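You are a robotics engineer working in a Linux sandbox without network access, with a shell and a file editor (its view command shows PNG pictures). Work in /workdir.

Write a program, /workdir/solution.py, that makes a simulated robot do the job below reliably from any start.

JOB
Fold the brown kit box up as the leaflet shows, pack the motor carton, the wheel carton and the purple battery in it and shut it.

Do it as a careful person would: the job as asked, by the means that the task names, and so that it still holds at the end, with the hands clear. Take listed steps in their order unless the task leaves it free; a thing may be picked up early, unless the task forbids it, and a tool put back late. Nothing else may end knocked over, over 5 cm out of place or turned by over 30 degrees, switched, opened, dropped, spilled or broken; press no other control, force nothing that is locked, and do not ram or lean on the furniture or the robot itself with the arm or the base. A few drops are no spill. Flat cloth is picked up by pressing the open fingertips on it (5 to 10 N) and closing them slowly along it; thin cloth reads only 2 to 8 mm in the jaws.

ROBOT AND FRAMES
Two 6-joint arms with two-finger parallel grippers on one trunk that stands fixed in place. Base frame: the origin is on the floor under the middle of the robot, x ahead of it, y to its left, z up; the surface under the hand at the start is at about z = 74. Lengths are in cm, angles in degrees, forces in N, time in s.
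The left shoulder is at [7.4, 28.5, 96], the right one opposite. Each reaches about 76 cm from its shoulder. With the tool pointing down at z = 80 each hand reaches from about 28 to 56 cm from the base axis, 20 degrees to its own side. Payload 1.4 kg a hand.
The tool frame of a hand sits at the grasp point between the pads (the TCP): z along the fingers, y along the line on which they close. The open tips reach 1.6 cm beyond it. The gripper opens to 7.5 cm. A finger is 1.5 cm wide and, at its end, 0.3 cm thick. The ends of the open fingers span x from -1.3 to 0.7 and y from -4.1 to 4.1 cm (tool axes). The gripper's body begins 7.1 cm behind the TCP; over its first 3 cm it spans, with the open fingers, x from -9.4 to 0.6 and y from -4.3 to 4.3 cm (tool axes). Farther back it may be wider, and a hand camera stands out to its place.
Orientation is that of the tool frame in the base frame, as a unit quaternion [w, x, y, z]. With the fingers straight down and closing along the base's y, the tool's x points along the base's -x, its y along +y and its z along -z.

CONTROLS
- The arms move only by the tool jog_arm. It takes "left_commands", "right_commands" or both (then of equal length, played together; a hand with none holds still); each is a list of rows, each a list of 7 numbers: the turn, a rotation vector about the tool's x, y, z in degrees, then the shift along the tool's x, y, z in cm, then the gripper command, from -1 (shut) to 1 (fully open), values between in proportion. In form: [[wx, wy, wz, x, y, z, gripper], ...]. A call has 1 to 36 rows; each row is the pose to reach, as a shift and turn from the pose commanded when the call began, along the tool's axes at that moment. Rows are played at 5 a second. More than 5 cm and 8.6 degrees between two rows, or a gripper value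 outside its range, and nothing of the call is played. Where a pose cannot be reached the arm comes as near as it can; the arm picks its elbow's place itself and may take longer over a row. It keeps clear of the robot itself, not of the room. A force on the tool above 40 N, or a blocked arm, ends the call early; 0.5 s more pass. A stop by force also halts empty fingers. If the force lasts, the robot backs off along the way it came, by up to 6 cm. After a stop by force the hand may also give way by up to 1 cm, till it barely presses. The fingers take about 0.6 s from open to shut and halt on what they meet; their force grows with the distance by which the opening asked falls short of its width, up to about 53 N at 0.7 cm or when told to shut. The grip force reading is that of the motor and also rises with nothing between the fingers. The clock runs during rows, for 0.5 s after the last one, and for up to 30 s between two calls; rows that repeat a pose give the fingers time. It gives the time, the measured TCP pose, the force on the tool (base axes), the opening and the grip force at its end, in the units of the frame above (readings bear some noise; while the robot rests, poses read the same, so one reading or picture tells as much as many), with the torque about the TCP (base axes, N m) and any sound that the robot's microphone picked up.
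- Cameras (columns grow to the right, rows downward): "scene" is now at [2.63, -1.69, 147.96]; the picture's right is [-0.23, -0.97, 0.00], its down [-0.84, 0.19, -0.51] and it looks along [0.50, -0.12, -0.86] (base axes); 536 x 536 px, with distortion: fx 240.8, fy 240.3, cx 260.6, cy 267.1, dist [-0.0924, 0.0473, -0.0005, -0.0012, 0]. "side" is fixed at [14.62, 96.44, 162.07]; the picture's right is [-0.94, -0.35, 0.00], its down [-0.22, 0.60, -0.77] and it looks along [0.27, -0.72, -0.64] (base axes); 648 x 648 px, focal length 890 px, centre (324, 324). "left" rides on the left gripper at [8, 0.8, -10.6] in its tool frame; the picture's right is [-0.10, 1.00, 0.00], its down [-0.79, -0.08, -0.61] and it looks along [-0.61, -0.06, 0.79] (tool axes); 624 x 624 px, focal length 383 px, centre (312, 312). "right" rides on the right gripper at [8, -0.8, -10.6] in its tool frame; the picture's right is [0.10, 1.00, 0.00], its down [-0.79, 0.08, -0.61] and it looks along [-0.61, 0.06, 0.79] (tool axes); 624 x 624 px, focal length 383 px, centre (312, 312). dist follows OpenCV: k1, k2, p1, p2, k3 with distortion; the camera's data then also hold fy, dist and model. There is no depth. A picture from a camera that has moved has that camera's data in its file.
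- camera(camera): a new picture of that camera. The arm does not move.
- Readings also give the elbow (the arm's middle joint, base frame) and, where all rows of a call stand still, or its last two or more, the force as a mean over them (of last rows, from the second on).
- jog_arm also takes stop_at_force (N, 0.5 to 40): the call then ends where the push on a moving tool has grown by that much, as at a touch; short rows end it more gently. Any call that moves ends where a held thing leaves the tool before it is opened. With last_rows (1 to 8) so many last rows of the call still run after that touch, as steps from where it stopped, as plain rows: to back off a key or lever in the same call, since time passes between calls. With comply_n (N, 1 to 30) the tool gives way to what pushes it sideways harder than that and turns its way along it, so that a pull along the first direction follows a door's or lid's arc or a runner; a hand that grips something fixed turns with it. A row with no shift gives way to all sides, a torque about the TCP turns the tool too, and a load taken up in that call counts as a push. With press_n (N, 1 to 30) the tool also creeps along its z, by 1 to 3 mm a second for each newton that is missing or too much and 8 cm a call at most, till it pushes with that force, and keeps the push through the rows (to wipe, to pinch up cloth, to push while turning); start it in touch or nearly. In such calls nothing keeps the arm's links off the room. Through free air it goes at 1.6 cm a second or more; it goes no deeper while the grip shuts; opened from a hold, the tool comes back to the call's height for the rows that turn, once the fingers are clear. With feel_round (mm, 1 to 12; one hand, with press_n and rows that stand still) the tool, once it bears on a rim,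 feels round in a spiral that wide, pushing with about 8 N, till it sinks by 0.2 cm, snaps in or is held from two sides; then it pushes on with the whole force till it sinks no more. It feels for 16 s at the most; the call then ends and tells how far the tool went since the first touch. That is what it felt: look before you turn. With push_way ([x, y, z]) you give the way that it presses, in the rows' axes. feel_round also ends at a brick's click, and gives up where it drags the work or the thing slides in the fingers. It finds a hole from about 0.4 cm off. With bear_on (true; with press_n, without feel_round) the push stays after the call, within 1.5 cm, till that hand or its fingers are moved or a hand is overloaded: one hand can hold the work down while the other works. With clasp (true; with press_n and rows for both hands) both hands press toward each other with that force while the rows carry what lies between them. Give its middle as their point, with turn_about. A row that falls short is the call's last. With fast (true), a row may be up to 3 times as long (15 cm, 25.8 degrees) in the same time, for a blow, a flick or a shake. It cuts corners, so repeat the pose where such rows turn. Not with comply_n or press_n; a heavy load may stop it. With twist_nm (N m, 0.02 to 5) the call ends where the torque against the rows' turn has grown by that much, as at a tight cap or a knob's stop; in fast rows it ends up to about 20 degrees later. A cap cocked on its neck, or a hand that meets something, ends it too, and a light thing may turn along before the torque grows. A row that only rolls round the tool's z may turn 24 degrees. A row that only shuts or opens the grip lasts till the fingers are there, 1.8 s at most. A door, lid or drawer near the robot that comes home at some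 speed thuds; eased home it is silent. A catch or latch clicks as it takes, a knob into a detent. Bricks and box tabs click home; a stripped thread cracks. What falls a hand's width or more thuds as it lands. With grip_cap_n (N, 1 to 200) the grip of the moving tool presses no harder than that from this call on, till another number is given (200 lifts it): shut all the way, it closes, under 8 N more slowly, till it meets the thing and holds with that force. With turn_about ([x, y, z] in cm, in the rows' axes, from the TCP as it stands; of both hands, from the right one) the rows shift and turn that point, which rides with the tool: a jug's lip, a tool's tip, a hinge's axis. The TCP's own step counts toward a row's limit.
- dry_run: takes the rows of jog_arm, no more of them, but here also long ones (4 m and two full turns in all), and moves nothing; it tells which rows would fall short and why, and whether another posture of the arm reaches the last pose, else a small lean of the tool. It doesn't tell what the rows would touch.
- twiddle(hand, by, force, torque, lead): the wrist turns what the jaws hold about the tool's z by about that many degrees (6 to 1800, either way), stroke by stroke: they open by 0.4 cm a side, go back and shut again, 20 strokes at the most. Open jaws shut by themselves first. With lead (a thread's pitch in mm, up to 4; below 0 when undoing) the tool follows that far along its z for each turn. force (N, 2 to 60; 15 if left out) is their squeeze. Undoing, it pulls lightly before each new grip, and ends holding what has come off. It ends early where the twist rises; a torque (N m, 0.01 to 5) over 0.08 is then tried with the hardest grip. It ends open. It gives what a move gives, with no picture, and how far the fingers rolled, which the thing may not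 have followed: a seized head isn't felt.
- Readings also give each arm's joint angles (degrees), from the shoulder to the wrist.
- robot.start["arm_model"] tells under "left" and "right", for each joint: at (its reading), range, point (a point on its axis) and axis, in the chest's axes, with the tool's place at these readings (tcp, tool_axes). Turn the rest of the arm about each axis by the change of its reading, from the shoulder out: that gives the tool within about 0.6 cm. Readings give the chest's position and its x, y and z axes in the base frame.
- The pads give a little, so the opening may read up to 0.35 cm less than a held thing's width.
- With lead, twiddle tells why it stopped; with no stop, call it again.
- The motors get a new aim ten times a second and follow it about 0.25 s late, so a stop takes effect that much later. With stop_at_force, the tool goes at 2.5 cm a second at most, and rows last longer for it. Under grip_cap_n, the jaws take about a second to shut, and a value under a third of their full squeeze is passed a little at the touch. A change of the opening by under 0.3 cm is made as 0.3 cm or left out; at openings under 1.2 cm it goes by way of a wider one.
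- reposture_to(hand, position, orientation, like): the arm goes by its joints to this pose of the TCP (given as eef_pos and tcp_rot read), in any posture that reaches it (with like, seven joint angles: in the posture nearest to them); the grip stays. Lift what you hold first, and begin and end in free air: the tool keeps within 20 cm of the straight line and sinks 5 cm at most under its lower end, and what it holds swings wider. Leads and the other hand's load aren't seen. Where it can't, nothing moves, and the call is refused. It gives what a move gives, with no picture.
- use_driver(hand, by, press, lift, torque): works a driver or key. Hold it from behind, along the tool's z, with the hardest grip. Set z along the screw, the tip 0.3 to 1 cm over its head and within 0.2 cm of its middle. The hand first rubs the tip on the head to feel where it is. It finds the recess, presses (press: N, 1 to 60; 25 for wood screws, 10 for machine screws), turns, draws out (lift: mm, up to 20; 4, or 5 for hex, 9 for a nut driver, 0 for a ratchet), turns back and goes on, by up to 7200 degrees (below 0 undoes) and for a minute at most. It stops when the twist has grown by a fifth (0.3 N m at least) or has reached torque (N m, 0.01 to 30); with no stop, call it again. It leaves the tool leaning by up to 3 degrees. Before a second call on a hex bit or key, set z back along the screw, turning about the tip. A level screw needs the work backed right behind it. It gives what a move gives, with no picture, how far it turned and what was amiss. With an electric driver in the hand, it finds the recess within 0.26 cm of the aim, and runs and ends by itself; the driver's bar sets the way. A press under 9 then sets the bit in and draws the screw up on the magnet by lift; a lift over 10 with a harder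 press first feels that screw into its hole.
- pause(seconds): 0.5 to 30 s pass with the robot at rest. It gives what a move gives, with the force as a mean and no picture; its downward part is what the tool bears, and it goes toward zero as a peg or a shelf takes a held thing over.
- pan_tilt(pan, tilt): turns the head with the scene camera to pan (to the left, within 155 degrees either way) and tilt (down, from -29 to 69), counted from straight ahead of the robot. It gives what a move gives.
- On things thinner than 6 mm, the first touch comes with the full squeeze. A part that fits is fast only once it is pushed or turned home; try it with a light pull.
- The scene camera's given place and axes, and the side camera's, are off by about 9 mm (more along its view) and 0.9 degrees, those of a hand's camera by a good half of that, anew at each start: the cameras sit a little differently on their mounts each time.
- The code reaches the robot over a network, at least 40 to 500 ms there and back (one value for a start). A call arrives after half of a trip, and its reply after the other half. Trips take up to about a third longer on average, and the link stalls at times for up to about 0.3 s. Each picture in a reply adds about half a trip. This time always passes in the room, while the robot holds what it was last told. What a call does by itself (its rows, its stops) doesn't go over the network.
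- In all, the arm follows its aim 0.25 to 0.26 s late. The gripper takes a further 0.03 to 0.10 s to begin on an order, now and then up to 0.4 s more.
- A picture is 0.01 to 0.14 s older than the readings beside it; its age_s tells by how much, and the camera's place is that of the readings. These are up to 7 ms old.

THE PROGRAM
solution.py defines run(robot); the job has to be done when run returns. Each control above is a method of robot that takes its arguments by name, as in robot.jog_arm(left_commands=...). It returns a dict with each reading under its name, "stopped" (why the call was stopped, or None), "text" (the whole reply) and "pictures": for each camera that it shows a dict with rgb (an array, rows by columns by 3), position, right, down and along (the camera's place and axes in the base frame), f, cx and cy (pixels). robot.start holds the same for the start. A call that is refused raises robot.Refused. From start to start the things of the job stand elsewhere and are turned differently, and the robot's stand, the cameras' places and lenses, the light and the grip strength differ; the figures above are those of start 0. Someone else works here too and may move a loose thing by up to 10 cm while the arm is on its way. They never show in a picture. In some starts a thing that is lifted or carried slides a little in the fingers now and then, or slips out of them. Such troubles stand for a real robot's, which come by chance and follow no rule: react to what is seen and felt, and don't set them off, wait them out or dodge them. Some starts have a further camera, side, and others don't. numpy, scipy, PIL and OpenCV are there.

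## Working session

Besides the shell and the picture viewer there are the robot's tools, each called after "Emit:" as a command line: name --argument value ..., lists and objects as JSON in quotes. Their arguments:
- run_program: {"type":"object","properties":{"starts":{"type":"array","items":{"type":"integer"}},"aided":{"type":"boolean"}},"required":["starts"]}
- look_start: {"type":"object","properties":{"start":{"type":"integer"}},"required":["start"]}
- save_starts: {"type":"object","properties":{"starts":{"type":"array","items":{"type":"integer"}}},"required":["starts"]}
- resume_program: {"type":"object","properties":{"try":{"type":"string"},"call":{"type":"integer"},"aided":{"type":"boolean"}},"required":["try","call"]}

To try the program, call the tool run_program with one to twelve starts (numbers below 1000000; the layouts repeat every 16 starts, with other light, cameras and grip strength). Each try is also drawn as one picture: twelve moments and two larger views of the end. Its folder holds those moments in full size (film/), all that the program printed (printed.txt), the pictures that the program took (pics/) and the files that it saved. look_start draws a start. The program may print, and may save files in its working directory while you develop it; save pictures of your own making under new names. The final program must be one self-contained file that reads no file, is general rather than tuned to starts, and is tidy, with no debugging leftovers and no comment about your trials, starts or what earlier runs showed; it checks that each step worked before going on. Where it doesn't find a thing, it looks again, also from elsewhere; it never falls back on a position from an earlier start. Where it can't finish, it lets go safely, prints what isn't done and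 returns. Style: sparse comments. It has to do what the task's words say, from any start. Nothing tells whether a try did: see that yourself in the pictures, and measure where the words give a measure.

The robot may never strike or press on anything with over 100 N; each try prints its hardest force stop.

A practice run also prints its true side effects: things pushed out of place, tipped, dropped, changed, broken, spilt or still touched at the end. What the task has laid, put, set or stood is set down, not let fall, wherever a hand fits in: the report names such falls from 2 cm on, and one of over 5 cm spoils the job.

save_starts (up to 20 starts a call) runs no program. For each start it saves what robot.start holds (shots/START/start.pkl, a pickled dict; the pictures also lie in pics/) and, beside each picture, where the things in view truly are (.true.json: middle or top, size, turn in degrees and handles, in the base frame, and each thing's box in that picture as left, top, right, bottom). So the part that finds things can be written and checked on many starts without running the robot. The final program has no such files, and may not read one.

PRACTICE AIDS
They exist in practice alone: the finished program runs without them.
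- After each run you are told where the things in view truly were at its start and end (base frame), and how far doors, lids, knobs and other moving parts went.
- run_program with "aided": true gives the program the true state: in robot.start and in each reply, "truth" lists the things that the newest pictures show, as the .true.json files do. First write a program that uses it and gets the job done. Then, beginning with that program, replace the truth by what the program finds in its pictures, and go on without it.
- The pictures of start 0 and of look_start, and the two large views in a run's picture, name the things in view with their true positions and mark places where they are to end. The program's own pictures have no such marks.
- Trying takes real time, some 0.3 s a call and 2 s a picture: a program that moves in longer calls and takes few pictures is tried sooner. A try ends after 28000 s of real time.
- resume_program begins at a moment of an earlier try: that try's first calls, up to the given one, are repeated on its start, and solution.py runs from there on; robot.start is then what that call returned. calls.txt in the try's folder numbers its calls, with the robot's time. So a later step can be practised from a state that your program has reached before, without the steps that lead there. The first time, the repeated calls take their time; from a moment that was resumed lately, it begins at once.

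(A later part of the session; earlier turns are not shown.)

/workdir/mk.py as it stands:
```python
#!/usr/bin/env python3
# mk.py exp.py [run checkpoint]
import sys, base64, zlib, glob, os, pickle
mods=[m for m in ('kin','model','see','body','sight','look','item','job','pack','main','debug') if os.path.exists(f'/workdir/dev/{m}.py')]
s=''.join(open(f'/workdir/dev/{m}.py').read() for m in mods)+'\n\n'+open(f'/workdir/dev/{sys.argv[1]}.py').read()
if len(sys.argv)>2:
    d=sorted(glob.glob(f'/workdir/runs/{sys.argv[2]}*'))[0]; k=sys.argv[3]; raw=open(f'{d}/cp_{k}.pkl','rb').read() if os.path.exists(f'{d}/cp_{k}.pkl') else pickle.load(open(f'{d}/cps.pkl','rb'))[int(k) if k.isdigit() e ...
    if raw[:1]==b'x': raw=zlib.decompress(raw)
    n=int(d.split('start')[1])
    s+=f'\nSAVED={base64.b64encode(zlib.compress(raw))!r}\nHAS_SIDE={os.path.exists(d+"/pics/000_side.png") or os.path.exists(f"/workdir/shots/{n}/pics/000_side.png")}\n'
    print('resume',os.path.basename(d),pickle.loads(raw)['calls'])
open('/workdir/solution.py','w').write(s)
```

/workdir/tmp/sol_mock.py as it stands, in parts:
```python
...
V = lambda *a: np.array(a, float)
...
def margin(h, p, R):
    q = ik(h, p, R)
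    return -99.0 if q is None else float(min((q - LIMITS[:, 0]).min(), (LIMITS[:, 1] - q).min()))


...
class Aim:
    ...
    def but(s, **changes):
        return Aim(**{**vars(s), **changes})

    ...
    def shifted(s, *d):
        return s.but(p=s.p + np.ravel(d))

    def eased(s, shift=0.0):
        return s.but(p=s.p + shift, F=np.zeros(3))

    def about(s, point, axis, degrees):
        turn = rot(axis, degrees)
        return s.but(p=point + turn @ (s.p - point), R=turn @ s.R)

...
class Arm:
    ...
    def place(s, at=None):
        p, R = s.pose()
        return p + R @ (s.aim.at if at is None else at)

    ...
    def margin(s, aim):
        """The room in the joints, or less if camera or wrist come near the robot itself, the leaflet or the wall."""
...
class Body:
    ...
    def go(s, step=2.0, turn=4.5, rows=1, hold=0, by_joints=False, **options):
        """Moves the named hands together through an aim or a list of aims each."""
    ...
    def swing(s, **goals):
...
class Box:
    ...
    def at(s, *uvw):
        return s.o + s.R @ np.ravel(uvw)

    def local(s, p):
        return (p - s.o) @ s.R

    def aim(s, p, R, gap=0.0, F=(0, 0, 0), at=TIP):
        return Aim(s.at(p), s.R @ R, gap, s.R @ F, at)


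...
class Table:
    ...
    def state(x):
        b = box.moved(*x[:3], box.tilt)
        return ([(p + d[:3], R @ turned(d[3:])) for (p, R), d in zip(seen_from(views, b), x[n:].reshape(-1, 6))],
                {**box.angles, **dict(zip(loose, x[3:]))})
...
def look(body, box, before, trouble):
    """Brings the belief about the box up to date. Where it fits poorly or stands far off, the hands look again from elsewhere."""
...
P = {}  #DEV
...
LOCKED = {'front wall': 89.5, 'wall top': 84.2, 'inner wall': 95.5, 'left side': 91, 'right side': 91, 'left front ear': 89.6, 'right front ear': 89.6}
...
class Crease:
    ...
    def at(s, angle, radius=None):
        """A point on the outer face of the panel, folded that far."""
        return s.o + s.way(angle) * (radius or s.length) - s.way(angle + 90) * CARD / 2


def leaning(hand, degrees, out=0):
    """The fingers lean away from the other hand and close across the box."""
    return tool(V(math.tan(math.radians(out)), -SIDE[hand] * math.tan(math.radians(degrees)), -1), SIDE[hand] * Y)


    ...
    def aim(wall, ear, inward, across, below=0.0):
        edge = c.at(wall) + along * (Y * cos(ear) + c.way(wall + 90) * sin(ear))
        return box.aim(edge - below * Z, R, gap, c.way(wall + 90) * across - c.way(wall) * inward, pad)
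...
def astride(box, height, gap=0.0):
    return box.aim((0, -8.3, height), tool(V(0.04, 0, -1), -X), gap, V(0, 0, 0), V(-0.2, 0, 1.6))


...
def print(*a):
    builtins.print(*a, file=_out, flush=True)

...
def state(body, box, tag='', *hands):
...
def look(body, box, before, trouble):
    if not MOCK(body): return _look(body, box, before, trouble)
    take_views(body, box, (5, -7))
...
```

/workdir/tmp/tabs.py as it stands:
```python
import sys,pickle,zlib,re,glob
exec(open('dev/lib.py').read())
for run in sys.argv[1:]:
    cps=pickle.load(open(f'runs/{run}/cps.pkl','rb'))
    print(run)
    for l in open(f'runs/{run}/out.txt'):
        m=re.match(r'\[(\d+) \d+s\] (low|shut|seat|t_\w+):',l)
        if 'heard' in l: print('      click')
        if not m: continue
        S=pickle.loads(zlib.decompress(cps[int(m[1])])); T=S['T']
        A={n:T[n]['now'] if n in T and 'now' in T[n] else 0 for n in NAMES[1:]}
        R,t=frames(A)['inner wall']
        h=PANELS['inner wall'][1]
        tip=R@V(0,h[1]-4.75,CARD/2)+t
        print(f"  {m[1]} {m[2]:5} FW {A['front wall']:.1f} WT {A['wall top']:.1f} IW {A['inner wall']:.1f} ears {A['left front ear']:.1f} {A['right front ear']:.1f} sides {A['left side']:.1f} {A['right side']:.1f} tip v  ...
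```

Emit:
resume_program --try "145_start70" --call 230 --aided true

```text
start 70: the program ran to its end; ended at 622 s after 8 calls; force stops 0; side effects: kit box is still touched; picture: runs/147_start70/film.png
truly, at the start (base frame, cm): brown kit box middle [48.2, 13.8, 74.1], turned 9.0 degrees; motor carton middle [59.6, -24.6, 75.9], turned -139.0 degrees; brown kit box inside top [48.1, 13.9, 74.3], turned 9.0 degrees; wheel carton middle [55.0, -18.7, 75.6], turned -139.0 degrees; purple battery middle [50.3, -12.9, 75.2], turned -144.0 degrees; brown kit box left side middle [36.7, 12.0, 74.1], turned to 0.0 degrees (shut 90.0, open 0.0); brown kit box left front ear middle [38.4, 0.9, 74.1], turned to -0.0 degrees (shut 90.0, open 0.0); brown kit box left back ear middle [35.1, 22.9, 74.1], turned to 0.0 degrees (shut 90.0, open 0.0); brown kit box front wall middle [49.8, 2.8, 74.1], turned to -0.0 degrees (shut 90.0, open 0.0); blue parts tray middle [55.0, -18.7, 74.6], turned -141.0 degrees; brown kit box wall top middle [50.2, 0.1, 74.1], turned to -0.0 degrees (shut 90.0, open 0.0); brown kit box inner wall middle [50.6, -2.6, 74.1], turned to 0.0 degrees (shut 90.0, open 0.0); brown kit box back wall middle [46.5, 24.7, 74.1], turned to -0.0 degrees (shut 90.0, open 0.0); brown kit box left lid wing middle [34.4, 33.9, 74.1], turned to 0.0 degrees (shut 90.0, open 0.0); brown kit box right side middle [59.6, 15.5, 74.1], turned to 0.0 degrees (shut 90.0, open 0.0); brown kit box right front ear middle [61.3, 4.4, 74.1], turned to -0.0 degrees (shut 90.0, open 0.0)
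truly, at the end (base frame, cm): brown kit box middle [43.7, 14.5, 74.1], turned 0.0 degrees; motor carton middle [59.9, -24.8, 75.9], turned -141.0 degrees; brown kit box inside top [43.7, 14.7, 74.3], turned 0.0 degrees; brown kit box wall top middle [43.6, 6.2, 79.1], turned to 69.8 degrees (shut 90.0, open 0.0); brown kit box inner wall middle [43.6, 6.6, 76.8], turned to 107.7 degrees (shut 90.0, open 0.0); brown kit box front wall middle [43.6, 5.9, 76.6], turned to 89.7 degrees (shut 90.0, open 0.0); brown kit box back wall middle [43.7, 25.6, 74.1], turned to 0.0 degrees (shut 90.0, open 0.0); brown kit box left front ear middle [37.4, 6.2, 76.6], turned to 89.6 degrees (shut 90.0, open 0.0); brown kit box right front ear middle [49.8, 6.2, 76.6], turned to 89.6 degrees (shut 90.0, open 0.0); brown kit box left side middle [34.5, 14.6, 76.6], turned to 89.9 degrees (shut 90.0, open 0.0); brown kit box right side middle [52.8, 14.5, 76.6], turned to 90.0 degrees (shut 90.0, open 0.0); brown kit box right back ear middle [52.9, 25.5, 76.5], turned to -0.1 degrees (shut 90.0, open 0.0); brown kit box left back ear middle [33.9, 25.5, 76.5], turned to -14.9 degrees (shut 90.0, open 0.0); brown kit box lid middle [43.8, 36.2, 74.1], turned to -0.0 degrees (shut 90.0, open 0.0); brown kit box left lid wing middle [33.2, 36.5, 74.2], turned to 1.2 degrees (shut 90.0, open 0.0); brown kit box right lid wing middle [54.3, 36.4, 74.2], turned to 0.3 degrees (shut 90.0, open 0.0)
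truly, parts that move: brown kit box left side turns from 90 (shut) to 0 (open) degrees: 0 at the start, 0 to 90 on the way, 89.9 at the end; brown kit box left front ear turns from 90 (shut) to 0 (open) degrees: -0 at the start, -0 to 89.6 on the way, 89.6 at the end; brown kit box left back ear turns from 90 (shut) to 0 (open) degrees: 0 at the start, -14.9 to 0 on the way, -14.9 at the end; brown kit box front wall turns from 90 (shut) to 0 (open) degrees: -0 at the start, -0 to 89.9 on the way, 89.7 at the end; brown kit box wall top turns from 90 (shut) to 0 (open) degrees: -0 at the start, -0 to 97.2 on the way, 69.8 at the end; brown kit box inner wall turns from 90 (shut) to 0 (open) degrees: 0 at the start, 0 to 109.3 on the way, 107.7 at the end; brown kit box back wall turns from 90 (shut) to 0 (open) degrees: -0 at the start, -0 to 1.7 on the way, 0 at the end; brown kit box left lid wing turns from 90 (shut) to 0 (open) degrees: 0 at the start, 0 to 1.2 on the way, 1.2 at the end
```

```bash
cd /workdir; python3 tmp/tabs.py 147_start70; cat runs/147_start70/out.txt | sed 's/.*| r//' | cut -c1-120
```

```text
147_start70
  231 shut  FW 89.9 WT 70.9 IW 109.3 ears 89.6 89.6 sides 89.9 90.0 tip v -8.01 z 0.43 tilt 2.0 -1,1,6 g 0.9/50
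  232 t_up  FW 89.8 WT 69.7 IW 108.4 ears 89.6 89.6 sides 89.9 90.0 tip v -7.84 z 0.45 tilt 0.0 -0,0,2 g 0.0/41
  233 t_0   FW 89.8 WT 69.7 IW 108.3 ears 89.6 89.6 sides 89.9 90.0 tip v -7.83 z 0.45 tilt 0.0 -0,0,-1 g 0.0/41
  234 t_8   FW 89.8 WT 69.7 IW 108.2 ears 89.6 89.6 sides 89.9 90.0 tip v -7.82 z 0.45 tilt 0.0 -0,-0,-6 g 0.0/41
  235 t_16  FW 89.8 WT 69.8 IW 108.0 ears 89.6 89.6 sides 89.9 90.0 tip v -7.81 z 0.45 tilt 0.0 -0,-3,-7 g 0.0/41
  236 t_24  FW 89.7 WT 69.9 IW 107.8 ears 89.6 89.6 sides 89.9 90.0 tip v -7.80 z 0.45 tilt 0.0 -1,-5,-9 g 0.0/41
  237 t_28  FW 89.7 WT 70.0 IW 107.7 ears 89.6 89.6 sides 89.9 90.0 tip v -7.80 z 0.45 tilt 0.0 -1,-5,-14 g 0.0/41
  238 t_end FW 89.7 WT 69.8 IW 107.7 ears 89.6 89.6 sides 89.9 90.0 tip v -7.79 z 0.45 tilt 0.0 0,0,-1 g 0.0/41
 0.4,-9.6,1.1 e 0.4,-1.3,-1.4 F -1,1,6 g 0.9/50
 -0.0,-8.9,6.2 e -0.0,-0.6,-0.3 F -0,0,2 g 0.0/41
 0.5,-8.1,5.4 e 0.5,0.0,0.3 F -0,0,-1 g 0.0/41
 -0.0,-8.3,3.4 e -0.0,-0.2,-1.7 F -0,-0,-6 g 0.0/41
 -0.6,-7.5,1.7 e -0.6,0.6,-3.4 F -0,-3,-7 g 0.0/41
 -0.8,-6.8,0.8 e -0.8,1.3,-4.3 F -1,-5,-9 g 0.0/41
 -0.8,-6.7,0.8 e -0.8,1.4,-4.3 F -1,-5,-14 g 0.0/41
 0.1,-8.3,7.7 e 0.1,0.0,-0.3 F 0,0,-1 g 0.0/41
peak MB 96 cpu 1
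```

```bash
cd /workdir; cat > dev/e69.py <<'E'
P.update(aided=1)
CAP, LEAN, TOP, FORCE = 10, 10, 3.0, 22
def rocked(box, height, lean, gap=0, F=0):
    a = astride(box, height, gap).but(F=-F * Z)
    return a.about(box.at(0, -8.3, (height + 4.8) / 2), box.R @ X, -lean)
def exp(body, box):
    body.go(right=astride(box, 0.5), rows=4, hold=3)
    state(body, box, 'shut', 'right')
    body.go(right=astride(box, 0.5, 2.4), rows=2, hold=2)
    hold = body.arm['left'].aim
    body.go(left=[hold.eased(), hold.eased(V(0, 5, 7))], right=[astride(box, 0.5, 2.4), rocked(box, TOP, LEAN, 2.4)], step=1.5, hold=1)
    state(body, box, 't_open', 'right')
    body.go(right=rocked(box, TOP, LEAN), hold=6, grip_cap_n=CAP)
    state(body, box, 't_light', 'right')
    body.go(right=rocked(box, TOP, LEAN, F=FORCE / 2), hold=2)
    state(body, box, 't_half', 'right')
    body.go(right=rocked(box, TOP - 1, LEAN, F=FORCE), hold=2)
    state(body, box, 't_full', 'right')
    h = box.local(body.arm['right'].place())[2]
    body.go(right=[rocked(box, h, LEAN), rocked(box, h, LEAN, 3), astride(box, 8, 3)], rows=3, grip_cap_n=200)
    state(body, box, 't_end', 'right')
E
./mk.py e69 145_start70 230
```

```text
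resume 145_start70 230
```

Emit:
resume_program --try "145_start70" --call 230 --aided true

```text
start 70: the program ran to its end; ended at 619 s after 6 calls; force stops 0; side effects: kit box front is still touched; kit box inner is still touched; picture: runs/148_start70/film.png
truly, at the start (base frame, cm): brown kit box middle [48.2, 13.8, 74.1], turned 9.0 degrees; motor carton middle [59.6, -24.6, 75.9], turned -139.0 degrees; brown kit box inside top [48.1, 13.9, 74.3], turned 9.0 degrees; wheel carton middle [55.0, -18.7, 75.6], turned -139.0 degrees; purple battery middle [50.3, -12.9, 75.2], turned -144.0 degrees; brown kit box left side middle [36.7, 12.0, 74.1], turned to 0.0 degrees (shut 90.0, open 0.0); brown kit box left front ear middle [38.4, 0.9, 74.1], turned to -0.0 degrees (shut 90.0, open 0.0); brown kit box left back ear middle [35.1, 22.9, 74.1], turned to 0.0 degrees (shut 90.0, open 0.0); brown kit box front wall middle [49.8, 2.8, 74.1], turned to -0.0 degrees (shut 90.0, open 0.0); blue parts tray middle [55.0, -18.7, 74.6], turned -141.0 degrees; brown kit box wall top middle [50.2, 0.1, 74.1], turned to -0.0 degrees (shut 90.0, open 0.0); brown kit box inner wall middle [50.6, -2.6, 74.1], turned to 0.0 degrees (shut 90.0, open 0.0); brown kit box back wall middle [46.5, 24.7, 74.1], turned to -0.0 degrees (shut 90.0, open 0.0); brown kit box left lid wing middle [34.4, 33.9, 74.1], turned to 0.0 degrees (shut 90.0, open 0.0); brown kit box right side middle [59.6, 15.5, 74.1], turned to 0.0 degrees (shut 90.0, open 0.0); brown kit box right front ear middle [61.3, 4.4, 74.1], turned to -0.0 degrees (shut 90.0, open 0.0)
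truly, at the end (base frame, cm): brown kit box middle [44.0, 15.8, 74.2], turned 0.0 degrees; motor carton middle [59.9, -24.8, 75.9], turned -141.0 degrees; brown kit box inside top [44.0, 16.0, 74.3], turned 0.0 degrees; brown kit box wall top middle [43.9, 7.5, 79.1], turned to 69.6 degrees (shut 90.0, open 0.0); brown kit box inner wall middle [43.9, 7.9, 76.8], turned to 108.5 degrees (shut 90.0, open 0.0); brown kit box front wall middle [43.9, 7.2, 76.6], turned to 89.8 degrees (shut 90.0, open 0.0); brown kit box right front ear middle [50.1, 7.5, 76.5], turned to 89.6 degrees (shut 90.0, open 0.0); brown kit box left front ear middle [37.7, 7.5, 76.6], turned to 89.6 degrees (shut 90.0, open 0.0); brown kit box back wall middle [44.0, 26.9, 74.2], turned to -0.4 degrees (shut 90.0, open 0.0); brown kit box right back ear middle [53.2, 26.8, 76.6], turned to -0.1 degrees (shut 90.0, open 0.0); brown kit box left back ear middle [34.2, 26.8, 76.6], turned to -14.9 degrees (shut 90.0, open 0.0); brown kit box right side middle [53.1, 15.8, 76.6], turned to 90.0 degrees (shut 90.0, open 0.0); brown kit box left side middle [34.8, 15.9, 76.6], turned to 89.9 degrees (shut 90.0, open 0.0); brown kit box lid middle [44.1, 37.5, 74.2], turned to 0.2 degrees (shut 90.0, open 0.0); brown kit box right lid wing middle [54.7, 37.7, 74.2], turned to 0.3 degrees (shut 90.0, open 0.0); brown kit box left lid wing middle [33.5, 37.8, 74.2], turned to 1.2 degrees (shut 90.0, open 0.0)
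truly, parts that move: brown kit box left side turns from 90 (shut) to 0 (open) degrees: 0 at the start, 0 to 90 on the way, 89.9 at the end; brown kit box left front ear turns from 90 (shut) to 0 (open) degrees: -0 at the start, -0 to 89.6 on the way, 89.6 at the end; brown kit box left back ear turns from 90 (shut) to 0 (open) degrees: 0 at the start, -14.9 to 0 on the way, -14.9 at the end; brown kit box front wall turns from 90 (shut) to 0 (open) degrees: -0 at the start, -0 to 89.8 on the way, 89.8 at the end; brown kit box wall top turns from 90 (shut) to 0 (open) degrees: -0 at the start, -0 to 97.2 on the way, 69.6 at the end; brown kit box inner wall turns from 90 (shut) to 0 (open) degrees: 0 at the start, 0 to 109.5 on the way, 108.5 at the end; brown kit box back wall turns from 90 (shut) to 0 (open) degrees: -0 at the start, -0.4 to 0.1 on the way, -0.4 at the end; brown kit box left lid wing turns from 90 (shut) to 0 (open) degrees: 0 at the start, 0 to 1.2 on the way, 1.2 at the end
```

```bash
cd /workdir; cat > tmp/tb.sh <<'E'
#!/bin/bash
paste -d' ' <(python3 tmp/tabs.py $1 | grep -v click | tail -n +2 | sed 's/ears.*tip/tip/; s/\(tilt [0-9.]*\).*/\1/') <(grep '^\[' runs/$1/out.txt | grep -v look | sed 's/.*| r//') | cut -c1-150; grep -v '^\[' runs/$1/out.txt | cut -c1-150
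E
chmod +x tmp/tb.sh; tmp/tb.sh 148_start70
```

```text
  231 shut  FW 89.8 WT 70.5 IW 109.5 tip v -7.99 z 0.44 tilt 0.0  0.7,-8.5,0.6 e 0.7,-0.2,0.1 F -1,0,2 g 1.0/53
  233 t_open FW 89.8 WT 69.8 IW 108.2 tip v -7.83 z 0.45 tilt 0.0  0.2,-8.4,3.1 e 0.2,0.0,0.1 F -0,0,-1 g 2.4/0
  234 t_light FW 89.8 WT 69.6 IW 108.4 tip v -7.83 z 0.45 tilt 0.0  0.6,-8.2,4.0 e 0.6,0.3,1.0 F 0,1,-4 g 0.9/19
  235 t_half FW 89.8 WT 69.6 IW 108.4 tip v -7.83 z 0.45 tilt 0.0  0.6,-8.0,4.2 e 0.6,0.4,1.2 F 0,0,-14 g 0.9/20
  0.2,-8.3,3.7 e 0.0,0.0,0.0 F 0,0,-1 g 0.9/20
   !! 236 stopped in row 7 (right hand): the arm was blocked; the commanded pose is now the measured one
FAILED stopped in row 7 (right hand): the arm was blocked; the commanded pose is now the measured one ['exp:2183', 'go:598', 'play:631']
peak MB 97 cpu 1
```

```bash
cd /workdir; cat > dev/e70.py <<'E'
P.update(aided=1)
CAP, H = 16, 0.8
def rocked(box, height, lean, gap=0, F=0):
    a = astride(box, height, gap).but(F=-F * Z)
    return a.about(box.at(0, -8.3, (height + 4.8) / 2), box.R @ X, -lean)
def exp(body, box):
    body.go(right=astride(box, 0.5), rows=4, hold=3)
    state(body, box, 'shut', 'right')
    body.go(right=astride(box, 0.5, 2.4), rows=2, hold=2)
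    hold = body.arm['left'].aim
    body.go(left=[hold.eased(), hold.eased(V(0, 5, 7))], right=[astride(box, 0.5, 2.4), rocked(box, H, 0, 2.4)], step=1.5, hold=1)
    state(body, box, 't_open', 'right')
    body.go(right=rocked(box, H, 0), hold=6, grip_cap_n=CAP)
    state(body, box, 't_light', 'right')
    for lean in (5, 10, 15, 20, 10, 0):
        body.go(right=rocked(box, H, lean, F=10), hold=2)
        state(body, box, f't_{lean}', 'right')
    body.go(right=[astride(box, H), astride(box, H, 3), astride(box, 9, 3)], rows=3, grip_cap_n=200)
    state(body, box, 't_end', 'right')
E
./mk.py e70 145_start70 230
```

```text
resume 145_start70 230
```

Emit:
resume_program --try "145_start70" --call 230 --aided true

```text
start 70: the program ran to its end; ended at 627 s after 11 calls; force stops 0; side effects: none; picture: runs/149_start70/film.png
truly, at the start (base frame, cm): brown kit box middle [48.2, 13.8, 74.1], turned 9.0 degrees; motor carton middle [59.6, -24.6, 75.9], turned -139.0 degrees; brown kit box inside top [48.1, 13.9, 74.3], turned 9.0 degrees; wheel carton middle [55.0, -18.7, 75.6], turned -139.0 degrees; purple battery middle [50.3, -12.9, 75.2], turned -144.0 degrees; brown kit box left side middle [36.7, 12.0, 74.1], turned to 0.0 degrees (shut 90.0, open 0.0); brown kit box left front ear middle [38.4, 0.9, 74.1], turned to -0.0 degrees (shut 90.0, open 0.0); brown kit box left back ear middle [35.1, 22.9, 74.1], turned to 0.0 degrees (shut 90.0, open 0.0); brown kit box front wall middle [49.8, 2.8, 74.1], turned to -0.0 degrees (shut 90.0, open 0.0); blue parts tray middle [55.0, -18.7, 74.6], turned -141.0 degrees; brown kit box wall top middle [50.2, 0.1, 74.1], turned to -0.0 degrees (shut 90.0, open 0.0); brown kit box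 inner wall middle [50.6, -2.6, 74.1], turned to 0.0 degrees (shut 90.0, open 0.0); brown kit box back wall middle [46.5, 24.7, 74.1], turned to -0.0 degrees (shut 90.0, open 0.0); brown kit box left lid wing middle [34.4, 33.9, 74.1], turned to 0.0 degrees (shut 90.0, open 0.0); brown kit box right side middle [59.6, 15.5, 74.1], turned to 0.0 degrees (shut 90.0, open 0.0); brown kit box right front ear middle [61.3, 4.4, 74.1], turned to -0.0 degrees (shut 90.0, open 0.0)
truly, at the end (base frame, cm): brown kit box middle [43.9, 15.6, 74.2], turned 0.0 degrees; motor carton middle [59.9, -24.8, 75.9], turned -141.0 degrees; brown kit box inside top [43.9, 15.7, 74.3], turned 0.0 degrees; brown kit box wall top middle [43.9, 7.2, 79.0], turned to 76.0 degrees (shut 90.0, open 0.0); brown kit box inner wall middle [43.9, 7.6, 76.8], turned to 102.9 degrees (shut 90.0, open 0.0); brown kit box front wall middle [43.9, 6.9, 76.6], turned to 89.6 degrees (shut 90.0, open 0.0); brown kit box back wall middle [44.0, 26.6, 74.2], turned to -0.6 degrees (shut 90.0, open 0.0); brown kit box left front ear middle [37.7, 7.2, 76.6], turned to 89.6 degrees (shut 90.0, open 0.0); brown kit box right front ear middle [50.1, 7.2, 76.6], turned to 89.6 degrees (shut 90.0, open 0.0); brown kit box right back ear middle [53.1, 26.5, 76.6], turned to -0.1 degrees (shut 90.0, open 0.0); brown kit box left back ear middle [34.1, 26.5, 76.6], turned to -14.9 degrees (shut 90.0, open 0.0); brown kit box right side middle [53.1, 15.5, 76.6], turned to 90.0 degrees (shut 90.0, open 0.0); brown kit box left side middle [34.8, 15.6, 76.6], turned to 89.9 degrees (shut 90.0, open 0.0); brown kit box lid middle [44.0, 37.2, 74.1], turned to 0.5 degrees (shut 90.0, open 0.0); brown kit box right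 lid wing middle [54.6, 37.5, 74.2], turned to 0.3 degrees (shut 90.0, open 0.0); brown kit box left lid wing middle [33.5, 37.6, 74.2], turned to 1.2 degrees (shut 90.0, open 0.0)
truly, parts that move: brown kit box left side turns from 90 (shut) to 0 (open) degrees: 0 at the start, 0 to 90 on the way, 89.9 at the end; brown kit box left front ear turns from 90 (shut) to 0 (open) degrees: -0 at the start, -0 to 90 on the way, 89.6 at the end; brown kit box left back ear turns from 90 (shut) to 0 (open) degrees: 0 at the start, -14.9 to 0 on the way, -14.9 at the end; brown kit box front wall turns from 90 (shut) to 0 (open) degrees: -0 at the start, -0 to 90.5 on the way, 89.6 at the end; brown kit box wall top turns from 90 (shut) to 0 (open) degrees: -0 at the start, -0 to 97.2 on the way, 76 at the end; brown kit box inner wall turns from 90 (shut) to 0 (open) degrees: 0 at the start, 0 to 109.1 on the way, 102.9 at the end; brown kit box back wall turns from 90 (shut) to 0 (open) degrees: -0 at the start, -3.5 to 0.1 on the way, -0.6 at the end; brown kit box left lid wing turns from 90 (shut) to 0 (open) degrees: 0 at the start, 0 to 1.2 on the way, 1.2 at the end
```

```bash
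cd /workdir; tmp/tb.sh 149_start70
```

```text
  231 shut  FW 89.8 WT 69.8 IW 108.8 tip v -7.88 z 0.45 tilt 0.0  0.7,-8.3,0.6 e 0.7,-0.0,0.1 F -1,-0,2 g 1.0/48
  233 t_open FW 89.8 WT 69.6 IW 109.0 tip v -7.88 z 0.45 tilt 0.0  0.6,-8.5,1.7 e 0.6,-0.2,0.9 F 0,1,-3 g 2.4/0
  234 t_light FW 89.9 WT 71.6 IW 108.5 tip v -7.99 z 0.42 tilt 4.0  0.6,-8.5,1.7 e 0.6,-0.2,0.9 F 0,1,-3 g 0.9/22
  235 t_5   FW 89.9 WT 72.4 IW 107.8 tip v -8.00 z 0.41 tilt 2.0  0.4,-8.2,1.7 e 0.4,0.2,0.9 F 0,0,-13 g 0.9/22
  236 t_10  FW 89.9 WT 73.2 IW 107.0 tip v -8.00 z 0.40 tilt 1.0  0.5,-8.2,1.6 e 0.5,0.5,0.8 F 0,0,-14 g 0.9/22
  237 t_15  FW 90.0 WT 73.9 IW 106.4 tip v -8.00 z 0.39 tilt 0.0  0.6,-8.2,1.7 e 0.6,0.6,0.8 F -1,-0,-9 g 0.9/22
  238 t_20  FW 90.5 WT 74.3 IW 105.9 tip v -7.99 z 0.38 tilt 0.0  0.5,-8.2,1.6 e 0.5,0.8,0.6 F -1,-1,-7 g 0.9/23
  239 t_10  FW 90.3 WT 75.1 IW 105.2 tip v -8.00 z 0.38 tilt 0.0  0.7,-8.3,1.5 e 0.7,0.3,0.7 F -0,0,-13 g 0.9/22
  240 t_0   FW 89.8 WT 75.7 IW 104.6 tip v -8.00 z 0.38 tilt 3.0  0.7,-8.4,1.6 e 0.7,-0.1,0.8 F -0,0,-8 g 0.9/22
  241 t_end FW 89.6 WT 76.0 IW 102.9 tip v -7.88 z 0.38 tilt 0.0  0.5,-7.9,9.4 e 0.5,0.4,0.4 F -0,0,-2 g 3.0/0
peak MB 97 cpu 1
```

```bash
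cd /workdir; cat > dev/e71.py <<'E'
P.update(aided=1)
def rocked(box, height, lean, gap=0, F=0):
    a = astride(box, height, gap).but(F=-F * Z)
    return a.about(box.at(0, -8.3, (height + 4.8) / 2), box.R @ X, -lean)
def exp(body, box):
    arm = body.arm['right']
    body.go(right=astride(box, 0.5), rows=4, hold=3)
    state(body, box, 'shut', 'right')
    hold = body.arm['left'].aim
    body.go(left=[hold.eased(), hold.eased(V(0, 5, 7))], right=astride(box, 0.5, 2.4), step=1.5, hold=1)
    for gap in (0.9, 0.8, 0.7, 0.9):
        body.go(right=rocked(box, 2.8, 6, 2.4), step=1, hold=1)
        body.go(right=rocked(box, 2.8, 6, gap), hold=4)
        state(body, box, f't_light', 'right')
        body.go(right=rocked(box, 0.8, 6, gap, 11), step=0.5, hold=3)
        state(body, box, f't_stroke', 'right')
        h = box.local(arm.place())[2]
        body.go(right=[rocked(box, h, 6, gap), rocked(box, h, 6, 2.4)], rows=3)
    body.go(right=astride(box, 9, 3), rows=3)
    state(body, box, 't_end', 'right')
E
./mk.py e71 145_start70 230
```

```text
resume 145_start70 230
```

Emit:
resume_program --try "145_start70" --call 230 --aided true

```text
start 70: the program ran to its end; ended at 648 s after 21 calls; force stops 0; side effects: none; picture: runs/150_start70/film.png
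truly, at the start (base frame, cm): brown kit box middle [48.2, 13.8, 74.1], turned 9.0 degrees; motor carton middle [59.6, -24.6, 75.9], turned -139.0 degrees; brown kit box inside top [48.1, 13.9, 74.3], turned 9.0 degrees; wheel carton middle [55.0, -18.7, 75.6], turned -139.0 degrees; purple battery middle [50.3, -12.9, 75.2], turned -144.0 degrees; brown kit box left side middle [36.7, 12.0, 74.1], turned to 0.0 degrees (shut 90.0, open 0.0); brown kit box left front ear middle [38.4, 0.9, 74.1], turned to -0.0 degrees (shut 90.0, open 0.0); brown kit box left back ear middle [35.1, 22.9, 74.1], turned to 0.0 degrees (shut 90.0, open 0.0); brown kit box front wall middle [49.8, 2.8, 74.1], turned to -0.0 degrees (shut 90.0, open 0.0); blue parts tray middle [55.0, -18.7, 74.6], turned -141.0 degrees; brown kit box wall top middle [50.2, 0.1, 74.1], turned to -0.0 degrees (shut 90.0, open 0.0); brown kit box inner wall middle [50.6, -2.6, 74.1], turned to 0.0 degrees (shut 90.0, open 0.0); brown kit box back wall middle [46.5, 24.7, 74.1], turned to -0.0 degrees (shut 90.0, open 0.0); brown kit box left lid wing middle [34.4, 33.9, 74.1], turned to 0.0 degrees (shut 90.0, open 0.0); brown kit box right side middle [59.6, 15.5, 74.1], turned to 0.0 degrees (shut 90.0, open 0.0); brown kit box right front ear middle [61.3, 4.4, 74.1], turned to -0.0 degrees (shut 90.0, open 0.0)
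truly, at the end (base frame, cm): brown kit box middle [43.3, 15.7, 74.2], turned 0.0 degrees; motor carton middle [59.9, -24.8, 75.9], turned -141.0 degrees; brown kit box inside top [43.3, 15.9, 74.3], turned 0.0 degrees; brown kit box wall top middle [43.3, 7.3, 79.1], turned to 69.8 degrees (shut 90.0, open 0.0); brown kit box inner wall middle [43.3, 7.7, 76.8], turned to 108.5 degrees (shut 90.0, open 0.0); brown kit box front wall middle [43.3, 7.0, 76.6], turned to 89.8 degrees (shut 90.0, open 0.0); brown kit box back wall middle [43.3, 26.8, 74.2], turned to -0.6 degrees (shut 90.0, open 0.0); brown kit box right front ear middle [49.5, 7.3, 76.6], turned to 89.6 degrees (shut 90.0, open 0.0); brown kit box left front ear middle [37.1, 7.3, 76.6], turned to 89.6 degrees (shut 90.0, open 0.0); brown kit box right back ear middle [52.4, 26.7, 76.6], turned to -0.1 degrees (shut 90.0, open 0.0); brown kit box left back ear middle [33.4, 26.6, 76.6], turned to -14.9 degrees (shut 90.0, open 0.0); brown kit box right side middle [52.5, 15.7, 76.6], turned to 90.0 degrees (shut 90.0, open 0.0); brown kit box left side middle [34.1, 15.7, 76.6], turned to 89.8 degrees (shut 90.0, open 0.0); brown kit box lid middle [43.3, 37.3, 74.1], turned to 0.4 degrees (shut 90.0, open 0.0); brown kit box right lid wing middle [53.8, 37.6, 74.2], turned to 0.2 degrees (shut 90.0, open 0.0); brown kit box left lid wing middle [32.7, 37.6, 74.2], turned to 1.2 degrees (shut 90.0, open 0.0)
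truly, parts that move: brown kit box left side turns from 90 (shut) to 0 (open) degrees: 0 at the start, 0 to 90 on the way, 89.8 at the end; brown kit box left front ear turns from 90 (shut) to 0 (open) degrees: -0 at the start, -0 to 89.6 on the way, 89.6 at the end; brown kit box left back ear turns from 90 (shut) to 0 (open) degrees: 0 at the start, -14.9 to 0 on the way, -14.9 at the end; brown kit box front wall turns from 90 (shut) to 0 (open) degrees: -0 at the start, -0 to 90 on the way, 89.8 at the end; brown kit box wall top turns from 90 (shut) to 0 (open) degrees: -0 at the start, -0 to 97.2 on the way, 69.8 at the end; brown kit box inner wall turns from 90 (shut) to 0 (open) degrees: 0 at the start, 0 to 109.5 on the way, 108.5 at the end; brown kit box back wall turns from 90 (shut) to 0 (open) degrees: -0 at the start, -2.6 to 0.1 on the way, -0.6 at the end; brown kit box left lid wing turns from 90 (shut) to 0 (open) degrees: 0 at the start, 0 to 1.2 on the way, 1.2 at the end
```

```bash
cd /workdir; tmp/tb.sh 150_start70
```

```text
  231 shut  FW 89.7 WT 69.9 IW 108.4 tip v -7.85 z 0.45 tilt 0.0  0.7,-8.2,0.6 e 0.7,0.1,0.1 F -1,-0,1 g 1.0/52
  235 t_light FW 89.9 WT 70.9 IW 109.3 tip v -8.01 z 0.43 tilt 1.0  0.1,-8.3,2.7 e 0.1,0.1,-0.1 F 0,0,-1 g 0.8/53
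  236 t_stroke FW 89.9 WT 70.9 IW 109.3 tip v -8.01 z 0.43 tilt 2.0  0.1,-8.2,2.7 e 0.1,0.3,1.9 F 1,1,-18 g 0.8/53
  239 t_light FW 89.8 WT 69.6 IW 108.8 tip v -7.86 z 0.45 tilt 1.0  0.4,-8.0,4.4 e 0.4,0.4,1.6 F 1,1,-5 g 0.9/30
  240 t_stroke FW 89.8 WT 69.6 IW 108.8 tip v -7.86 z 0.45 tilt 1.0  0.3,-8.1,3.8 e 0.3,0.4,3.0 F 2,2,-20 g 0.9/30
  243 t_light FW 89.8 WT 69.6 IW 108.8 tip v -7.86 z 0.45 tilt 1.0  0.4,-8.1,3.4 e 0.4,0.3,0.6 F 0,1,-5 g 0.9/31
  244 t_stroke FW 89.8 WT 69.5 IW 108.9 tip v -7.86 z 0.45 tilt 1.0  0.4,-8.0,3.6 e 0.4,0.5,2.7 F 1,1,-19 g 0.9/31
  248 t_light FW 90.0 WT 70.7 IW 109.4 tip v -8.00 z 0.43 tilt 1.0  0.2,-8.3,2.9 e 0.2,0.1,0.1 F 0,0,-2 g 0.8/54
  249 t_stroke FW 90.0 WT 70.7 IW 109.4 tip v -8.00 z 0.43 tilt 2.0  0.1,-8.2,2.9 e 0.1,0.3,2.1 F 1,1,-19 g 0.8/53
  251 t_end FW 89.8 WT 69.8 IW 108.5 tip v -7.85 z 0.45 tilt 0.0  -0.0,-8.0,9.0 e -0.0,0.3,-0.0 F 0,-0,0 g 3.0/0
   !! 234 stopped in row 3 (right hand): the held thing left the tool; the commanded pose is now the measured one
   !! 247 stopped in row 3 (right hand): the held thing left the tool; the commanded pose is now the measured one
peak MB 97 cpu 1
```

```bash
cd /workdir; cat > dev/e72.py <<'E'
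P.update(aided=1)
def exp(body, box):
    arm = body.arm['right']
    body.go(right=astride(box, 0.5), rows=4, hold=3)
    state(body, box, 'shut', 'right')
    hold = body.arm['left'].aim
    body.go(left=[hold.eased(), hold.eased(V(0, 5, 7))], step=1.5)
    grip = astride(box, 0.8).but(F=-12 * Z)
    rock = [grip.about(box.at(0, -8.3, 2.8), box.R @ X, -lean) for lean in (18, 0)]
    for k in range(2):
        body.go(right=rock, turn=2.5, grip_cap_n=16)
        state(body, box, 't_rock', 'right')
    body.go(right=[grip.eased(), grip.eased().but(gap=3), astride(box, 9, 3)], rows=3, grip_cap_n=200)
    state(body, box, 't_free', 'right')
    before = dict(box.angles); box.angles.update(LOCKED)
    look(body, box, before, False)
    top = box.aim((0, -8.25, 5), leaning('right', 0), 6, (0, 0, 0), V(-0.2, 0, 1.6))
    print('margin', arm.margin(top))
    body.swing(right=top.shifted(5 * Z))
    body.go(right=top, step=1, hold=1)
    state(body, box, 't_on', 'right')
    for F in (6, 12, 20):
        body.go(right=top.but(F=-F * Z), hold=2)
        state(body, box, f't_{F}', 'right')
    body.go(right=[top, top.shifted(6 * Z)])
    state(body, box, 't_end', 'right')
E
./mk.py e72 145_start70 230
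```

```text
resume 145_start70 230
```

Emit:
resume_program --try "145_start70" --call 230 --aided true

```text
start 70: the program ran to its end; ended at 650 s after 19 calls; force stops 0; side effects: none; picture: runs/151_start70/film.png
truly, at the start (base frame, cm): brown kit box middle [48.2, 13.8, 74.1], turned 9.0 degrees; motor carton middle [59.6, -24.6, 75.9], turned -139.0 degrees; brown kit box inside top [48.1, 13.9, 74.3], turned 9.0 degrees; wheel carton middle [55.0, -18.7, 75.6], turned -139.0 degrees; purple battery middle [50.3, -12.9, 75.2], turned -144.0 degrees; brown kit box left side middle [36.7, 12.0, 74.1], turned to 0.0 degrees (shut 90.0, open 0.0); brown kit box left front ear middle [38.4, 0.9, 74.1], turned to -0.0 degrees (shut 90.0, open 0.0); brown kit box left back ear middle [35.1, 22.9, 74.1], turned to 0.0 degrees (shut 90.0, open 0.0); brown kit box front wall middle [49.8, 2.8, 74.1], turned to -0.0 degrees (shut 90.0, open 0.0); blue parts tray middle [55.0, -18.7, 74.6], turned -141.0 degrees; brown kit box wall top middle [50.2, 0.1, 74.1], turned to -0.0 degrees (shut 90.0, open 0.0); brown kit box inner wall middle [50.6, -2.6, 74.1], turned to 0.0 degrees (shut 90.0, open 0.0); brown kit box back wall middle [46.5, 24.7, 74.1], turned to -0.0 degrees (shut 90.0, open 0.0); brown kit box left lid wing middle [34.4, 33.9, 74.1], turned to 0.0 degrees (shut 90.0, open 0.0); brown kit box right side middle [59.6, 15.5, 74.1], turned to 0.0 degrees (shut 90.0, open 0.0); brown kit box right front ear middle [61.3, 4.4, 74.1], turned to -0.0 degrees (shut 90.0, open 0.0)
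truly, at the end (base frame, cm): brown kit box middle [43.8, 15.9, 74.2], turned 0.0 degrees; motor carton middle [59.9, -24.8, 75.9], turned -141.0 degrees; brown kit box inside top [43.8, 16.1, 74.3], turned 0.0 degrees; brown kit box wall top middle [43.7, 7.5, 79.0], turned to 82.9 degrees (shut 90.0, open 0.0); brown kit box inner wall middle [43.7, 7.9, 76.7], turned to 96.2 degrees (shut 90.0, open 0.0); brown kit box front wall middle [43.7, 7.2, 76.6], turned to 89.4 degrees (shut 90.0, open 0.0); brown kit box left front ear middle [37.5, 7.6, 76.6], turned to 89.6 degrees (shut 90.0, open 0.0); brown kit box left side middle [34.6, 15.9, 76.6], turned to 89.5 degrees (shut 90.0, open 0.0); brown kit box right side middle [52.9, 15.8, 76.6], turned to 90.0 degrees (shut 90.0, open 0.0); brown kit box left back ear middle [34.0, 26.9, 76.6], turned to -14.9 degrees (shut 90.0, open 0.0); brown kit box left lid wing middle [33.4, 37.9, 74.2], turned to 1.2 degrees (shut 90.0, open 0.0); brown kit box lid middle [43.9, 37.5, 74.1], turned to 0.5 degrees (shut 90.0, open 0.0); brown kit box back wall middle [43.9, 27.0, 74.2], turned to -0.7 degrees (shut 90.0, open 0.0); brown kit box right back ear middle [53.0, 26.9, 76.6], turned to -0.1 degrees (shut 90.0, open 0.0); brown kit box lid flap middle [44.0, 47.6, 74.2], turned to 0.3 degrees (shut 90.0, open 0.0); brown kit box right lid wing middle [54.5, 37.8, 74.2], turned to 0.3 degrees (shut 90.0, open 0.0)
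truly, parts that move: brown kit box left side turns from 90 (shut) to 0 (open) degrees: 0 at the start, 0 to 90 on the way, 89.5 at the end; brown kit box left front ear turns from 90 (shut) to 0 (open) degrees: -0 at the start, -0 to 89.6 on the way, 89.6 at the end; brown kit box left back ear turns from 90 (shut) to 0 (open) degrees: 0 at the start, -14.9 to 0 on the way, -14.9 at the end; brown kit box front wall turns from 90 (shut) to 0 (open) degrees: -0 at the start, -0 to 89.9 on the way, 89.4 at the end; brown kit box wall top turns from 90 (shut) to 0 (open) degrees: -0 at the start, -0 to 97.2 on the way, 82.9 at the end; brown kit box inner wall turns from 90 (shut) to 0 (open) degrees: 0 at the start, 0 to 108.8 on the way, 96.2 at the end; brown kit box back wall turns from 90 (shut) to 0 (open) degrees: -0 at the start, -2.4 to 0.1 on the way, -0.7 at the end; brown kit box left lid wing turns from 90 (shut) to 0 (open) degrees: 0 at the start, 0 to 1.2 on the way, 1.2 at the end
```

```bash
cd /workdir; tmp/tb.sh 151_start70; grep look runs/151_start70/out.txt
```

```text
  231 shut  FW 89.8 WT 69.8 IW 108.8 tip v -7.88 z 0.45 tilt 0.0  0.7,-8.3,0.6 e 0.7,-0.0,0.1 F -1,-0,2 g 1.0/48
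  233 t_rock FW 89.6 WT 79.1 IW 101.3 tip v -8.00 z 0.34 tilt 1.0  0.4,-8.6,0.7 e 0.4,-0.3,-0.1 F -0,1,-11 g 0.9/15
  234 t_rock FW 89.6 WT 79.7 IW 100.7 tip v -8.00 z 0.33 tilt 2.0  0.3,-8.6,0.7 e 0.3,-0.3,-0.1 F -0,-0,-8 g 0.9/15
  235 t_free FW 89.5 WT 80.9 IW 98.2 tip v -7.89 z 0.32 tilt 0.0  0.4,-8.1,9.0 e 0.4,0.2,-0.0 F -0,-0,-1 g 3.0/0
  245 t_on  FW 89.5 WT 81.5 IW 97.6 tip v -7.88 z 0.31 tilt 0.0  0.1,-7.8,5.8 e 0.1,0.4,0.8 F 0,-0,-1 g 6.0/0
  246 t_6   FW 89.5 WT 81.5 IW 97.6 tip v -7.88 z 0.31 tilt 0.0  0.1,-7.7,5.8 e 0.1,0.6,0.8 F 1,0,-9 g 6.0/0
  247 t_12  FW 89.5 WT 82.7 IW 96.4 tip v -7.88 z 0.30 tilt 0.0  0.1,-7.5,5.9 e 0.1,0.7,0.9 F 1,0,-15 g 6.0/0
  248 t_20  FW 89.5 WT 82.9 IW 96.2 tip v -7.88 z 0.29 tilt 0.0  0.1,-7.4,5.9 e 0.1,0.8,0.9 F 1,0,-23 g 6.0/0
  249 t_end FW 89.4 WT 82.9 IW 96.2 tip v -7.88 z 0.30 tilt 0.0  0.3,-8.1,11.4 e 0.3,0.1,0.4 F -0,-0,1 g 6.0/0
   !! 235 heard: click, click
margin -149.0
peak MB 232 cpu 7
[243 630s] look q 1.58 at [42.4 15.9 -0.2] moved [-0.2 -0.1 -0.5] LBE -14
```

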